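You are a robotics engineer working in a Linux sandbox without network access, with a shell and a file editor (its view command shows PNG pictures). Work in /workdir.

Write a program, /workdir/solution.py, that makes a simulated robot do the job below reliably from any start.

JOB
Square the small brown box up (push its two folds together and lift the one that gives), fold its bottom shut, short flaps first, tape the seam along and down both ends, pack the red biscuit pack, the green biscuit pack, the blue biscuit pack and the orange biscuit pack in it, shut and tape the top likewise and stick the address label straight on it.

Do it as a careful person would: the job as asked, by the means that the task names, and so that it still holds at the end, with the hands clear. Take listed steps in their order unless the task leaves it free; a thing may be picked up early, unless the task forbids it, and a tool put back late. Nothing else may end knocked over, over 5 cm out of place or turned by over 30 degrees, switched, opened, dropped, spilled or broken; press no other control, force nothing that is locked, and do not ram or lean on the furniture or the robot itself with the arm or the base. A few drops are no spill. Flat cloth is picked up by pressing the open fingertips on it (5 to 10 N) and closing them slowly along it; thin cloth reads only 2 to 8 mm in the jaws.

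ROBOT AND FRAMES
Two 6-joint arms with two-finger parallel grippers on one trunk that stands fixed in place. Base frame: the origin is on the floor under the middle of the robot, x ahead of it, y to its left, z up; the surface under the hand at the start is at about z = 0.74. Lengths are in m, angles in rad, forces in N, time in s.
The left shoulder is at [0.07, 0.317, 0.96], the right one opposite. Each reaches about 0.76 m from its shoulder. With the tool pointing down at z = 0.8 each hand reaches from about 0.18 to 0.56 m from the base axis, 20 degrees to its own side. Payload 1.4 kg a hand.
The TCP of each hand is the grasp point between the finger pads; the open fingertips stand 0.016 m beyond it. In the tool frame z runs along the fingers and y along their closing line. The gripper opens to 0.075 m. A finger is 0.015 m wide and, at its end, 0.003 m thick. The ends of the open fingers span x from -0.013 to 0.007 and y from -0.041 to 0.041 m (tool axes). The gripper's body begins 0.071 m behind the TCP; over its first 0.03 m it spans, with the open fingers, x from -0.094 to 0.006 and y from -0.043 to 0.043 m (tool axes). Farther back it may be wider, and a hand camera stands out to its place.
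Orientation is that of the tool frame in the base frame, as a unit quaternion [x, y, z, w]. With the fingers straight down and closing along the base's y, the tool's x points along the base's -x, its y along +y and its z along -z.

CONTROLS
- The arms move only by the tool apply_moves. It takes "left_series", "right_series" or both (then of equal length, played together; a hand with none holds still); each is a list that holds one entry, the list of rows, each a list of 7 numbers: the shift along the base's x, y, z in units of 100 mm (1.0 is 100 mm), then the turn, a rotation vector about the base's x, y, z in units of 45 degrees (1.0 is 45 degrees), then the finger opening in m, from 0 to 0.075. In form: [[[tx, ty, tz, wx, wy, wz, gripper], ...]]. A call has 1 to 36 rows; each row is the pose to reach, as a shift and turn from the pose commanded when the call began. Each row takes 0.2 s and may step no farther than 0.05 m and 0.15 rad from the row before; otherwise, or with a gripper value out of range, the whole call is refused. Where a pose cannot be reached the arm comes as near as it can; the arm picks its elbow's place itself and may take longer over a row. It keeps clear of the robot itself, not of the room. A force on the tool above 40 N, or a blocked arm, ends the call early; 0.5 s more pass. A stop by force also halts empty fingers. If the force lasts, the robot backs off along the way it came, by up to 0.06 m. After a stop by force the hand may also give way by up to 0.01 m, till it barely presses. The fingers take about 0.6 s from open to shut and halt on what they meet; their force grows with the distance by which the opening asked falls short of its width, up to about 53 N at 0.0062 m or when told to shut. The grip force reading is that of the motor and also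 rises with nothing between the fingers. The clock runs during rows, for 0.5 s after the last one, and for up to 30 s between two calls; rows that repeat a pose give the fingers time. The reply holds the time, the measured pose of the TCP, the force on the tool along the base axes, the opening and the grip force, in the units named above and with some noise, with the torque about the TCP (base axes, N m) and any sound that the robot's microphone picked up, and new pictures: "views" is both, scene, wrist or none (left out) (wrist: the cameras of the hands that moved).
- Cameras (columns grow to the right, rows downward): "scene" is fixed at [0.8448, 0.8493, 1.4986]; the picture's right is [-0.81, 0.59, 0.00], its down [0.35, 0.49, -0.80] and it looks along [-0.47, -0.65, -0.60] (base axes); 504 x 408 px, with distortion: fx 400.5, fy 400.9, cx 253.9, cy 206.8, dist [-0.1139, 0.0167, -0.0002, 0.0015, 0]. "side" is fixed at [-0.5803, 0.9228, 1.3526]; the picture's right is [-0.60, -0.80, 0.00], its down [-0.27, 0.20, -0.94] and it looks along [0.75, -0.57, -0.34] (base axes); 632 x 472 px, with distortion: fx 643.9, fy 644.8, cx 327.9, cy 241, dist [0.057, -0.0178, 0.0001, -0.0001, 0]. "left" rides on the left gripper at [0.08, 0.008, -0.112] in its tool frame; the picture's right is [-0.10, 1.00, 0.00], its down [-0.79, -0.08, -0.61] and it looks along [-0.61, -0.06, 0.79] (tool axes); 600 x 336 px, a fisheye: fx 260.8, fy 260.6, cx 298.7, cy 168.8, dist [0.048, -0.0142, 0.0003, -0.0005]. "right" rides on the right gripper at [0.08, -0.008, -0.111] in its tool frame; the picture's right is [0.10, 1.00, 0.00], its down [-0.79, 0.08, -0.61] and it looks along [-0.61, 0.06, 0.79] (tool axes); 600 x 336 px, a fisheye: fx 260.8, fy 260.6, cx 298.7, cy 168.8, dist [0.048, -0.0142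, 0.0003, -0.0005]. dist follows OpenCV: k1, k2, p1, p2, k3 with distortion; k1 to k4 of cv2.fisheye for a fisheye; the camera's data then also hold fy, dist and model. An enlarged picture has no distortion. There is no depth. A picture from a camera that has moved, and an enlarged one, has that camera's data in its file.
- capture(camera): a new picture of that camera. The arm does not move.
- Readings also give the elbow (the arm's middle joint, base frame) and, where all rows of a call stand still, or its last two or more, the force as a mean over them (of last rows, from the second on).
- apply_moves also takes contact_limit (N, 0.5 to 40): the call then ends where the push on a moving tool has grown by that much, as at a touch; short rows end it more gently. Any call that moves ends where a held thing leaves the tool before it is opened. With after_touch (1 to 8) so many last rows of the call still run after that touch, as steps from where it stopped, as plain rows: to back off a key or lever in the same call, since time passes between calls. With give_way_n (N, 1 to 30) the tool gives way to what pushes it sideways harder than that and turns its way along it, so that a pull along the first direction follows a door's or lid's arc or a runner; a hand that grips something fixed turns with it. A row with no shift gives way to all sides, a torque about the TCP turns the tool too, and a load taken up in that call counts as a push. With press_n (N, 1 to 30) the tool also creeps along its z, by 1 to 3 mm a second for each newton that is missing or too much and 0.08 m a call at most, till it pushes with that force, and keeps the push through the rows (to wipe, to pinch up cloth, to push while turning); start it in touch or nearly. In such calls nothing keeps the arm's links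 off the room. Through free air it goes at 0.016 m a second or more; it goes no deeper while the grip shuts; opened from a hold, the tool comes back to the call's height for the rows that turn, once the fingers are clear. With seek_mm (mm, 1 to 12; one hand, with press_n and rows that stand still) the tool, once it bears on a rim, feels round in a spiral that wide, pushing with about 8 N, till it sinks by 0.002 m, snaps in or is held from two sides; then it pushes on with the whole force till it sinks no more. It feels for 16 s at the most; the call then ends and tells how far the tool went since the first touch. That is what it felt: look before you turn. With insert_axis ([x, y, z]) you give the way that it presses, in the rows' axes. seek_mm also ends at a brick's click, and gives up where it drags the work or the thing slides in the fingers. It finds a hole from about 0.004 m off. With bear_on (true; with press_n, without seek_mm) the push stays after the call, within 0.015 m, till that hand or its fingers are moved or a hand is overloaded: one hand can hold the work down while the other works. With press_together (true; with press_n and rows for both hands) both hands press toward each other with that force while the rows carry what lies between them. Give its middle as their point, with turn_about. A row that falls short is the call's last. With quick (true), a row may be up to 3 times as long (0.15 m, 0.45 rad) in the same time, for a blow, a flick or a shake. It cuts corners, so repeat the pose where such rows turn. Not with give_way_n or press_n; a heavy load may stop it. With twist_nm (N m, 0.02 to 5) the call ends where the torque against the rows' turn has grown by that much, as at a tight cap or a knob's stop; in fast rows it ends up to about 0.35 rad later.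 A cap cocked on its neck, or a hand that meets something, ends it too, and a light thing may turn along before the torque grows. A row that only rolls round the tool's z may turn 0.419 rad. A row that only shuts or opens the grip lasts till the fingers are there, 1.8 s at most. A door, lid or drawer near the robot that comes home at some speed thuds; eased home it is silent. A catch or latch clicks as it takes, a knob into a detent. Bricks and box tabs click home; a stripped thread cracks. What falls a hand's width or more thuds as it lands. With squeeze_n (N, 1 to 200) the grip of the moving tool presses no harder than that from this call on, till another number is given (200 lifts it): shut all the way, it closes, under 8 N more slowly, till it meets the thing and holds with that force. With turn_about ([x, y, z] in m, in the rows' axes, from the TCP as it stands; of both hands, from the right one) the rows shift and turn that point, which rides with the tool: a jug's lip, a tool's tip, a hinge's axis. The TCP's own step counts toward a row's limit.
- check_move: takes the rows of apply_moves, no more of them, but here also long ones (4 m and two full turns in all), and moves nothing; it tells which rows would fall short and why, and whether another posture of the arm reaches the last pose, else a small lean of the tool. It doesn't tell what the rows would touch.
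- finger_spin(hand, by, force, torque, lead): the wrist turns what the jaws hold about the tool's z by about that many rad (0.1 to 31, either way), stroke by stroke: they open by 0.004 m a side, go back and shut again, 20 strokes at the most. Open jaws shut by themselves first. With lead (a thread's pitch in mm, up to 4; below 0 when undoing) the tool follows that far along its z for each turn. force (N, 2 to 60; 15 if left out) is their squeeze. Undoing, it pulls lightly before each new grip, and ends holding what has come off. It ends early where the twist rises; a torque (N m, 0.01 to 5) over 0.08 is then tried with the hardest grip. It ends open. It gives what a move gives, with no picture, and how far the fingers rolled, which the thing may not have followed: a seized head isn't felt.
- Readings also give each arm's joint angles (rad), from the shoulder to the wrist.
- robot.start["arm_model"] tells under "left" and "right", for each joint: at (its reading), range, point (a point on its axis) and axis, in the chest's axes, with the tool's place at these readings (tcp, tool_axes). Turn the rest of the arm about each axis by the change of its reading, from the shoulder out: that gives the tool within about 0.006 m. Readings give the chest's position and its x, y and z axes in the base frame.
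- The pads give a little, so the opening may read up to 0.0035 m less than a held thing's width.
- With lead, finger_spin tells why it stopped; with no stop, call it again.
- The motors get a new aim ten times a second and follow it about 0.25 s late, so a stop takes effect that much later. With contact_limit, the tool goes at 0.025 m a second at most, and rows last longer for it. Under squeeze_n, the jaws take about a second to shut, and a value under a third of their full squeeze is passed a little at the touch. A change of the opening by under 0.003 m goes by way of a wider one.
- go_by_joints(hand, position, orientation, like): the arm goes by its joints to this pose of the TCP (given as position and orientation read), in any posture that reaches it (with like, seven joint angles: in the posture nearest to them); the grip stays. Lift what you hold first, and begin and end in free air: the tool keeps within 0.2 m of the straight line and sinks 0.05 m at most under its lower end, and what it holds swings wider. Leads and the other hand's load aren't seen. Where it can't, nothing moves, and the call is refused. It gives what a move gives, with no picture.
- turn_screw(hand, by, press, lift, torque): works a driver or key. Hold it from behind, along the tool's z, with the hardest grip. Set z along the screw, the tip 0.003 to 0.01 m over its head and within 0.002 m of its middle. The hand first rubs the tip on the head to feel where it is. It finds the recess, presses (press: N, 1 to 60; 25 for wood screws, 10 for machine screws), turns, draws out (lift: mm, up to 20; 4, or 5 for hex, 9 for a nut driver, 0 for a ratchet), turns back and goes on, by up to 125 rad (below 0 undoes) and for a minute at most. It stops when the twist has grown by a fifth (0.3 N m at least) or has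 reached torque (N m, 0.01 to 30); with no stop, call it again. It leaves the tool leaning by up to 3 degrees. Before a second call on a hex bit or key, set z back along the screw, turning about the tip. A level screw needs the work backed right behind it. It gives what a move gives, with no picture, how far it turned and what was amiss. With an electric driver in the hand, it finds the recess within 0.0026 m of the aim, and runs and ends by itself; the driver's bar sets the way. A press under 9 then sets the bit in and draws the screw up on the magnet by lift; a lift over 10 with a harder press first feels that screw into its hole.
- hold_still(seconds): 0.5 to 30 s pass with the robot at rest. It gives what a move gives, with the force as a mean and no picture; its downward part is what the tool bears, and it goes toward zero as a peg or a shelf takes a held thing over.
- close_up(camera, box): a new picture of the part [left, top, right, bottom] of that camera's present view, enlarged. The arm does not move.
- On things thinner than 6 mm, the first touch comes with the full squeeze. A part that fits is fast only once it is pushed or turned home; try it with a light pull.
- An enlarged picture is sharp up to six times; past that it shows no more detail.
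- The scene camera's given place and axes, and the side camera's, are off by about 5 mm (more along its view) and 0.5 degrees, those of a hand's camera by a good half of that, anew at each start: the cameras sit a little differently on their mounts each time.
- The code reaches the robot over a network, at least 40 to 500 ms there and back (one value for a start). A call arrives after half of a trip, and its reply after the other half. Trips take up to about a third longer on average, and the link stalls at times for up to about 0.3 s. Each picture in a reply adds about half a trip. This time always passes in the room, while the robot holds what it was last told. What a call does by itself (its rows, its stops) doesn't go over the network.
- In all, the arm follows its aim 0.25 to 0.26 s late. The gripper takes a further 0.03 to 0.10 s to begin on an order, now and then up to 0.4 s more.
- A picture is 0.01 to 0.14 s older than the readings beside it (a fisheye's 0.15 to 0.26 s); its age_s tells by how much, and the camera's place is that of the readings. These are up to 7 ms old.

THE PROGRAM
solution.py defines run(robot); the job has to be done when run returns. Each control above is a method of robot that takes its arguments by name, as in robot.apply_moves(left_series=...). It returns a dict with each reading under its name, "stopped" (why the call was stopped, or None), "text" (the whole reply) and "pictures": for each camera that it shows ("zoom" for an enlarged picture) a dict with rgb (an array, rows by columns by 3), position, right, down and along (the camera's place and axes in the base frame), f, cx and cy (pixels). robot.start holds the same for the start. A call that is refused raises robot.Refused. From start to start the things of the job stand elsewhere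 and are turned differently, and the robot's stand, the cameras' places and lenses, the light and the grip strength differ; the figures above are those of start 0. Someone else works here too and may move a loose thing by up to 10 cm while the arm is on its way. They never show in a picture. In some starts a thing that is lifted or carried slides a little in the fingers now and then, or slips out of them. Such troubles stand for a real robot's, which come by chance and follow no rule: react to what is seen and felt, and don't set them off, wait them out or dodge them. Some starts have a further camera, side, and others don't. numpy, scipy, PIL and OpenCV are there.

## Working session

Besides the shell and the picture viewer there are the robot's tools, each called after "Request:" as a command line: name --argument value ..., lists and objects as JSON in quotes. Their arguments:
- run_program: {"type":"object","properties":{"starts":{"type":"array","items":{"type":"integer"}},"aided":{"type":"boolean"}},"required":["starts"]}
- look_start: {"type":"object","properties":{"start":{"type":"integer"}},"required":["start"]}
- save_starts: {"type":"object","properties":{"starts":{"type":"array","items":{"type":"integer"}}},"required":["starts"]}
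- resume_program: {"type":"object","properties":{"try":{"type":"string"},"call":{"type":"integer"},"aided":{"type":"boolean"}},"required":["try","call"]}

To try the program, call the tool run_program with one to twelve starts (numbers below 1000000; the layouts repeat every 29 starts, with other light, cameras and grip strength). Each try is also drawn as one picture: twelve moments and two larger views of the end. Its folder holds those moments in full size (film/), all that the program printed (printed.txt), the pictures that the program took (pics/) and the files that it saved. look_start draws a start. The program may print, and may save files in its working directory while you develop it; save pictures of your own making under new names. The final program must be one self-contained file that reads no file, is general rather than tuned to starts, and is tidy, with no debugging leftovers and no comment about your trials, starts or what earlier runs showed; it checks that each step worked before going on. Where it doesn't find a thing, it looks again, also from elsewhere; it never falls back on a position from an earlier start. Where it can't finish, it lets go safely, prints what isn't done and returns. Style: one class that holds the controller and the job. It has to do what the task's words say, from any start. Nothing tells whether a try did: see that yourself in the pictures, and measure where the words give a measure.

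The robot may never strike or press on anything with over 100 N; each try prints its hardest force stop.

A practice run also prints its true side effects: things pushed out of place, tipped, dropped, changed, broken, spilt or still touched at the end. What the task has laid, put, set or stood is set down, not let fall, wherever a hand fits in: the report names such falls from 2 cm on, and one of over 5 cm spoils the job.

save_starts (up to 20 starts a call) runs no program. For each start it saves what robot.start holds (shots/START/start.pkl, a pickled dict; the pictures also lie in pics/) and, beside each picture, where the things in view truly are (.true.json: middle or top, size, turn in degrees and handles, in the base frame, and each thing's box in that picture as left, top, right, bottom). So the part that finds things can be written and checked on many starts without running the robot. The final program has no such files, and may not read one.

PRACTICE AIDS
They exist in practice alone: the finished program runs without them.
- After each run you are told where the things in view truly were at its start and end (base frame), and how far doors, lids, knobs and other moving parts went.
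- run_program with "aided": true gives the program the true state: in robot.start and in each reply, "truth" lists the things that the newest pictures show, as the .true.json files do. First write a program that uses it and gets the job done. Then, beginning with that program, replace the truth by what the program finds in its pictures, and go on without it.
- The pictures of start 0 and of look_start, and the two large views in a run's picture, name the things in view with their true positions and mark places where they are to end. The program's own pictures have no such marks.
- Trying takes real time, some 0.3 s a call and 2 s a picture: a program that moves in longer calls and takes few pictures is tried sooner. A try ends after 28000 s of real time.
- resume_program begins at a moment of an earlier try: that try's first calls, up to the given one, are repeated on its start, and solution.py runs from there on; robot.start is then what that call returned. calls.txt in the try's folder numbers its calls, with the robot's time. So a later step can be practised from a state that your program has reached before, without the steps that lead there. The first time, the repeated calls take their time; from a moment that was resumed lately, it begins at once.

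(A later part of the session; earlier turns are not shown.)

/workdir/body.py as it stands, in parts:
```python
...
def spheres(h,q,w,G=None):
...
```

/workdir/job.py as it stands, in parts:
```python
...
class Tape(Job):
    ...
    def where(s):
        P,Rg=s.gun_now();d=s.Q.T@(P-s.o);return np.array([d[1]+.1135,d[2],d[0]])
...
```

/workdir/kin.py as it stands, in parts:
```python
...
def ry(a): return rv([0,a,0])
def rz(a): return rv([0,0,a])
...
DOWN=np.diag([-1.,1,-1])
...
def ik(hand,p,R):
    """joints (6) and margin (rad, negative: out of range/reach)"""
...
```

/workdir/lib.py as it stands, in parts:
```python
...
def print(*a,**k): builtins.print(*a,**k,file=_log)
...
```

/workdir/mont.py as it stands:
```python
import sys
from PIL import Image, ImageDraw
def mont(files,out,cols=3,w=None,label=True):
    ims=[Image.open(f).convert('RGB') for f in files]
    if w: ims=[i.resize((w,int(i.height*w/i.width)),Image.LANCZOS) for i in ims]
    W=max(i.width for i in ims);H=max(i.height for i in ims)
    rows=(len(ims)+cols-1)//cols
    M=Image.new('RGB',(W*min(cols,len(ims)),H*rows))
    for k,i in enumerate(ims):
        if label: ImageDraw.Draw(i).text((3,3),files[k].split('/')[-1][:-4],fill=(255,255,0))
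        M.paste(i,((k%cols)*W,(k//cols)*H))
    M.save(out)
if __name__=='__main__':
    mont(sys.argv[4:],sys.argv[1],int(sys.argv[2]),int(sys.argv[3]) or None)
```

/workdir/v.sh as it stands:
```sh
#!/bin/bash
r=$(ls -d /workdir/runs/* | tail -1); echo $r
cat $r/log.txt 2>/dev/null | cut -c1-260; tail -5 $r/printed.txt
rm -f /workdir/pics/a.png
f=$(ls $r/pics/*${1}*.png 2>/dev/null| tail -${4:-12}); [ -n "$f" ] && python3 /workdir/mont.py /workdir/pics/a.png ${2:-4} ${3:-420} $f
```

```bash
cd /workdir && ./v.sh "left" 2 700 4 | cut -c1-150 | grep -v "lift\|biscuit pack:"
```

```text
/workdir/runs/047_start3
[248] spin: c=[0.435 0.023 0.864] X=[ 0.38 -0.93 -0.  ] Z=[-0. -0.  1.] th=91.3 Bb=90 Bt=1 Fb=90 Lb=90 Lt=1
[251] slid L p=[0.48  0.117 0.93 ] dp=[2 0 5] dr=[-0.5 -0.9 -0.1] F=[-9.4, 1.9, -0.1] w=0.0 
[251] slid R p=[ 0.385 -0.035  0.934] dp=[11  1  9] dr=[ 1.4 -2.5 -1.1] F=[6.3, 0.8, 5.2] w=0.0 
[253] spun: c=[0.434 0.038 0.864] X=[ 0.1  -0.99  0.  ] Z=[-0. -0.  1.] th=91.3 Bb=90 Bt=1 Fb=90 Ft=1 Lb=90 Lt=1
[254] tip: c=[0.434 0.038 0.864] X=[ 0.1  -0.99  0.  ] Z=[-0. -0.  1.] th=91.3 Bb=90 Bt=1 Fb=90 Ft=1 Lb=90 Lt=1
[258] held: c=[0.438 0.039 0.864] X=[ 0.1 -1.  -0. ] Z=[-0. -0.  1.] th=91.3 Bb=90 Bt=1 Fb=90 Lb=90 Lt=1
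[258]  L p=[0.357 0.159 0.85 ] dp=[-5  3 -3] dr=[0.1 0.7 0.9] F=[-3.2, 7.3, 4.2] w=0.0 
[258]  R p=[ 0.387 -0.098  0.85 ] dp=[ 1 -5 -3] dr=[-0.4  0.6 -1.2] F=[0.6, -8.0, 4.5] w=0.0 
[264] turned: c=[0.428 0.044 0.863] X=[ 0.01 -1.   -0.03] Z=[ 0.93  0.02 -0.37] th=91.3 Bb=90 Bt=1 Fb=90 Ft=-1 Lb=90 Lt=1 Rt=0
[264]  L p=[0.432 0.171 0.943] dp=[ 2  5 -1] dr=[ 0.9 -0.6  0.5] F=[-7.8, 3.2, -1.3] w=0.0 
[264]  R p=[ 0.43  -0.092  0.936] dp=[-1 -6 -8] dr=[-1.3  0.6 -0.4] F=[8.9, -5.3, -0.3] w=0.0 
[266] down: c=[0.449 0.042 0.819] X=[ 0. -1. -0.] Z=[ 1.  0. -0.] th=91.3 Bb=90 Bt=1 Fb=90 Ft=-1 Lb=90 Lt=1 Rt=0
[268] free: c=[0.449 0.042 0.819] X=[ 0. -1. -0.] Z=[1. 0. 0.] th=91.3 Bb=90 Bt=1 Fb=90 Ft=-1 Lb=90 Lt=1
[271] tip: c=[0.449 0.042 0.819] X=[ 0. -1. -0.] Z=[1. 0. 0.] th=91.3 Bb=90 Bt=1 Fb=90 Ft=-1 Lb=90 Lt=1
[275] held: c=[0.454 0.042 0.818] X=[ 0.02 -1.   -0.  ] Z=[1.   0.02 0.  ] th=91.3 Bb=90 Bt=1 Fb=90 Ft=-1 Lb=90 Lt=2
[275]  L p=[0.391 0.171 0.818] dp=[-2  4 -5] dr=[-0.   1.   1.1] F=[0.9, 7.8, 3.1] w=0.0 
[275]  R p=[ 0.402 -0.089  0.825] dp=[ 8 -6  2] dr=[-0.1 -0.7 -2.1] F=[-3.5, -8.8, 5.7] w=0.0 
[281] turned: c=[0.409 0.039 0.827] X=[-0.04 -1.    0.03] Z=[ 0.1  -0.04 -0.99] th=91.3 Bt=1 Ft=-1 Lb=90 Lt=4 Rb=90 Rt=0
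[281]  L p=[0.403 0.17  0.888] dp=[ 2  5 -2] dr=[1.9 0.6 0.3] F=[-5.8, 5.1, 0.1] w=0.0 
[281]  R p=[ 0.395 -0.091  0.884] dp=[-6 -6 -6] dr=[-1.7  2.  -0.7] F=[4.2, -3.3, -1.3] w=0.0 
[283] down: c=[0.405 0.038 0.79 ] X=[ 0.02 -1.    0.  ] Z=[ 0. -0. -1.] th=91.3 Bb=90 Bt=1 Fb=90 Ft=-1 Lb=90 Lt=4 Rb=90
[285] free: c=[0.404 0.038 0.79 ] X=[ 0.01 -1.    0.  ] Z=[ 0. -0. -1.] th=91.3 Bt=1 Fb=90 Ft=-1 Lb=90 Lt=2 Rb=90
[292] grip L p=[0.377 0.431 0.776] dp=[-4  3 -5] dr=[0.4 0.5 1.1] F=[0.1, -0.3, 2.9] w=0.0494 
[297] in L p=[0.433 0.073 0.814] dp=[-2  2  1] dr=[ 0.4  0.1 -0.5] F=[3.5, -5.2, -1.7] w=0.0494 
[298] set L p=[0.439 0.068 0.793] dp=[ 4 -3  6] dr=[-0.6 -0.9 -0.6] F=[-2.7, 1.6, 3.1] w=0.0494 
  TEXT ['the left forearm leant on something, up to 6 N']
[301] packed: c=[0.415 0.04  0.79 ] X=[-0.03 -1.   -0.  ] Z=[ 0.  0. -1.] th=91.3 Bb=90 Bt=1 Ft=-1 Lb=90 Lt=1 Rt=-1
    [ 35.  49. 766.] -93.0 0
[306] grip L p=[0.464 0.471 0.778] dp=[-2  1 -3] dr=[-0.4 -0.2 -0.3] F=[-1.3, -0.7, 3.5] w=0.0492 
[310] in L p=[0.445 0.028 0.819] dp=[-1 -1  6] dr=[-0.5 -0.   0.3] F=[-5.2, 5.9, 0.7] w=0.0492 
[311] set L p=[0.447 0.025 0.813] dp=[ 2 -4 25] dr=[-0.7 -1.6  0.4] F=[-1.7, 0.0, 11.8] w=0.0494 
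[314] packed: c=[0.415 0.04  0.79 ] X=[-0.03 -1.   -0.  ] Z=[-0.  0. -1.] th=91.3 Bb=90 Bt=1 Ft=-1 Lt=1 Rt=-1
    [ 38. -51. 766.] 89.0 0
[320] grip L p=[0.324 0.561 0.778] dp=[-3  0 -3] dr=[-0.4 -0.1  1.2] F=[-0.8, -0.9, 3.3] w=0.0492 
[325] in L p=[0.395 0.071 0.813] dp=[-1 -3 -1] dr=[ 0.   0.3 -0.7] F=[6.6, -7.4, -1.0] w=0.0492 
  TEXT ['the left forearm leant on something, up to 7 N']
[326] set L p=[0.403 0.065 0.804] dp=[ 6 -9 20] dr=[-1.7 -1.8 -1. ] F=[-1.2, -1.4, 7.3] w=0.0492 
  TEXT ['the left forearm leant on something, up to 7 N']
  TEXT ['the left forearm leant on something, up to 5 N']
[329] packed: c=[0.416 0.04  0.79 ] X=[-0.03 -1.   -0.  ] Z=[-0.  0. -1.] th=91.3 Bt=1 Ft=-1 Lb=90 Lt=1 Rt=-1
    [-12.  35. 766.] -92.0 4
[335] grip L p=[0.442 0.532 0.779] dp=[-2  1 -2] dr=[-0.3 -0.5  0.9] F=[-0.7, -0.4, 2.9] w=0.0492 
[340] in L p=[0.393 0.031 0.815] dp=[-2  0  1] dr=[-0.1  0.2  0.6] F=[0.3, 1.6, 3.6] w=0.0492 
[341] set L p=[0.393 0.03  0.811] dp=[-2  0 27] dr=[-0.1 -0.4  0.6] F=[3.5, -2.3, 14.5] w=0.0492 
[344] packed: c=[0.415 0.039 0.79 ] X=[-0.02 -1.    0.  ] Z=[-0. -0. -1.] th=91.3 Bt=1 Fb=90 Ft=-1 Lt=1 Rt=-1
    [-19. -57. 784.] -93.0 23
```

View /workdir/pics/a.png

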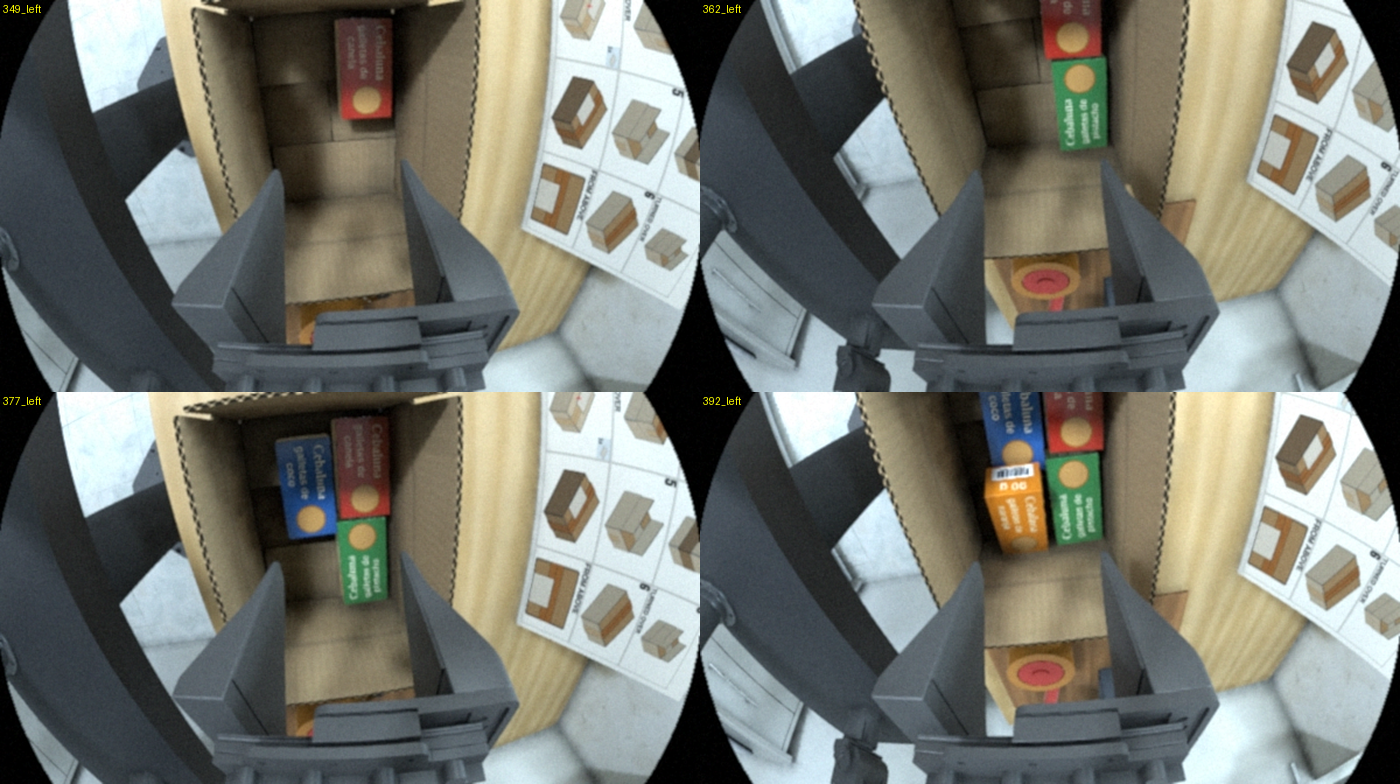

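```bash
cd /workdir; cat > packopt.py <<'E'
from kin import *
import body,itertools
UP=np.array([0,0,1.])
def aim(yaw=0,tilt=0,roll=0): return rz(yaw*D)@ry(-tilt*D)@DOWN@rz(roll*D)
def clear(S,o,Q):
    L=(S[:,:3]-o)@Q;r=S[:,3];up=np.maximum(S[:,2]-.918,0);out={}
    for n,ax,half,oth in(('x',0,.075,.11),('y',1,.11,.075)):
        for sg in(1,-1):
            d=np.sqrt((L[:,ax]*sg-half)**2+up**2+np.maximum(abs(L[:,1-ax])-oth,0)**2)-r
            d=np.where((up==0)&(L[:,ax]*sg>half),-(L[:,ax]*sg-half)-r,d);i=d.argmin();out[('+' if sg>0 else '-')+n]=int(d[i]*1000)
    return out
for yaw in(0,-12,-25):
  for o in(np.array([.39,.06,0]),):
    Q=rz(yaw*D)
    for sx,sy,th,off,lean,x,y in((1,1,-6,-.041,-15,.035,.06),(1,-1,3,.039,-15,.035,-.049),(-1,1,-6,-.041,2,-.02,.06),(-1,1,-6,-.041,6,-.02,.06),(-1,-1,3,.039,2,-.02,-.049),(-1,-1,3,.039,6,-.02,-.049),(-1,-1,8,.036,6,-.02,-.049)):
        T=Q@ry(lean*D);g=np.array([0,off,.02]);low=.019*np.cos(lean*D)+.025*abs(np.sin(lean*D))
        p=o+Q@[x,y,.747+low]+T@g;q,m=ik('left',p,T@aim(-90,th));S=body.spheres('left',q,.055)
        print(yaw,(sx,sy,th,lean),round(m,2),'hand',clear(S['hand'],o,Q),'arm',clear(S['arm'],o,Q))
E
python3 packopt.py
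```

```text
0 (1, 1, -6, -15) 0.88 hand {'+x': 8, '-x': 35, '+y': -1, '-y': 25} arm {'+x': 23, '-x': 35, '+y': 120, '-y': 13}
0 (1, -1, 3, -15) 0.99 hand {'+x': 9, '-x': 35, '+y': 8, '-y': 6} arm {'+x': 35, '-x': 36, '+y': 125, '-y': 23}
0 (-1, 1, -6, 2) 0.61 hand {'+x': 43, '-x': 7, '+y': -1, '-y': 25} arm {'+x': 18, '-x': 34, '+y': 121, '-y': 4}
0 (-1, 1, -6, 6) 0.52 hand {'+x': 38, '-x': 12, '+y': -1, '-y': 25} arm {'+x': 5, '-x': 45, '+y': 121, '-y': 4}
0 (-1, -1, 3, 2) 0.71 hand {'+x': 42, '-x': 7, '+y': 8, '-y': 6} arm {'+x': 25, '-x': 37, '+y': 125, '-y': 13}
0 (-1, -1, 3, 6) 0.61 hand {'+x': 37, '-x': 13, '+y': 8, '-y': 6} arm {'+x': 14, '-x': 49, '+y': 125, '-y': 11}
0 (-1, -1, 8, 6) 0.7 hand {'+x': 37, '-x': 13, '+y': 2, '-y': 9} arm {'+x': 18, '-x': 51, '+y': 114, '-y': 24}
-12 (1, 1, -6, -15) 0.97 hand {'+x': 8, '-x': 35, '+y': -1, '-y': 25} arm {'+x': 20, '-x': 35, '+y': 120, '-y': 22}
-12 (1, -1, 3, -15) 1.0 hand {'+x': 9, '-x': 35, '+y': 8, '-y': 6} arm {'+x': 31, '-x': 36, '+y': 125, '-y': 29}
-12 (-1, 1, -6, 2) 0.66 hand {'+x': 43, '-x': 7, '+y': -1, '-y': 25} arm {'+x': 12, '-x': 34, '+y': 121, '-y': 13}
-12 (-1, 1, -6, 6) 0.55 hand {'+x': 38, '-x': 12, '+y': -1, '-y': 25} arm {'+x': 0, '-x': 45, '+y': 121, '-y': 12}
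-12 (-1, -1, 3, 2) 0.72 hand {'+x': 42, '-x': 7, '+y': 8, '-y': 6} arm {'+x': 20, '-x': 37, '+y': 125, '-y': 18}
-12 (-1, -1, 3, 6) 0.61 hand {'+x': 37, '-x': 13, '+y': 8, '-y': 6} arm {'+x': 9, '-x': 49, '+y': 125, '-y': 16}
-12 (-1, -1, 8, 6) 0.67 hand {'+x': 37, '-x': 13, '+y': 2, '-y': 9} arm {'+x': 12, '-x': 51, '+y': 114, '-y': 29}
-25 (1, 1, -6, -15) 0.78 hand {'+x': 8, '-x': 35, '+y': -1, '-y': 25} arm {'+x': 19, '-x': 35, '+y': 120, '-y': 33}
-25 (1, -1, 3, -15) 0.79 hand {'+x': 9, '-x': 35, '+y': 8, '-y': 6} arm {'+x': 29, '-x': 36, '+y': 125, '-y': 37}
-25 (-1, 1, -6, 2) 0.7 hand {'+x': 43, '-x': 7, '+y': -1, '-y': 25} arm {'+x': 8, '-x': 34, '+y': 121, '-y': 24}
-25 (-1, 1, -6, 6) 0.59 hand {'+x': 38, '-x': 12, '+y': -1, '-y': 25} arm {'+x': -2, '-x': 45, '+y': 121, '-y': 23}
-25 (-1, -1, 3, 2) 0.73 hand {'+x': 42, '-x': 7, '+y': 8, '-y': 6} arm {'+x': 15, '-x': 37, '+y': 125, '-y': 26}
-25 (-1, -1, 3, 6) 0.62 hand {'+x': 37, '-x': 13, '+y': 8, '-y': 6} arm {'+x': 5, '-x': 49, '+y': 125, '-y': 25}
-25 (-1, -1, 8, 6) 0.64 hand {'+x': 37, '-x': 13, '+y': 2, '-y': 9} arm {'+x': 8, '-x': 51, '+y': 114, '-y': 38}
```

```bash
cd /workdir; ls; wc -l *.py
```

```text
__pycache__
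body.py
cal0.pkl
cal0.py
hand.py
jfit.py
job.py
kin.py
lay.py
lib.py
mock.py
mont.py
packopt.py
pics
reach.py
reach2.py
runs
shots
solution.py
start0
stroke045.py
tr.py
v.sh
vis.py
   31 body.py
   60 cal0.py
   18 hand.py
   17 jfit.py
  282 job.py
   58 kin.py
   21 lay.py
  143 lib.py
   39 mock.py
   14 mont.py
   18 packopt.py
   16 reach.py
   20 reach2.py
   10 solution.py
   16 stroke045.py
   17 tr.py
   41 vis.py
  821 total
```

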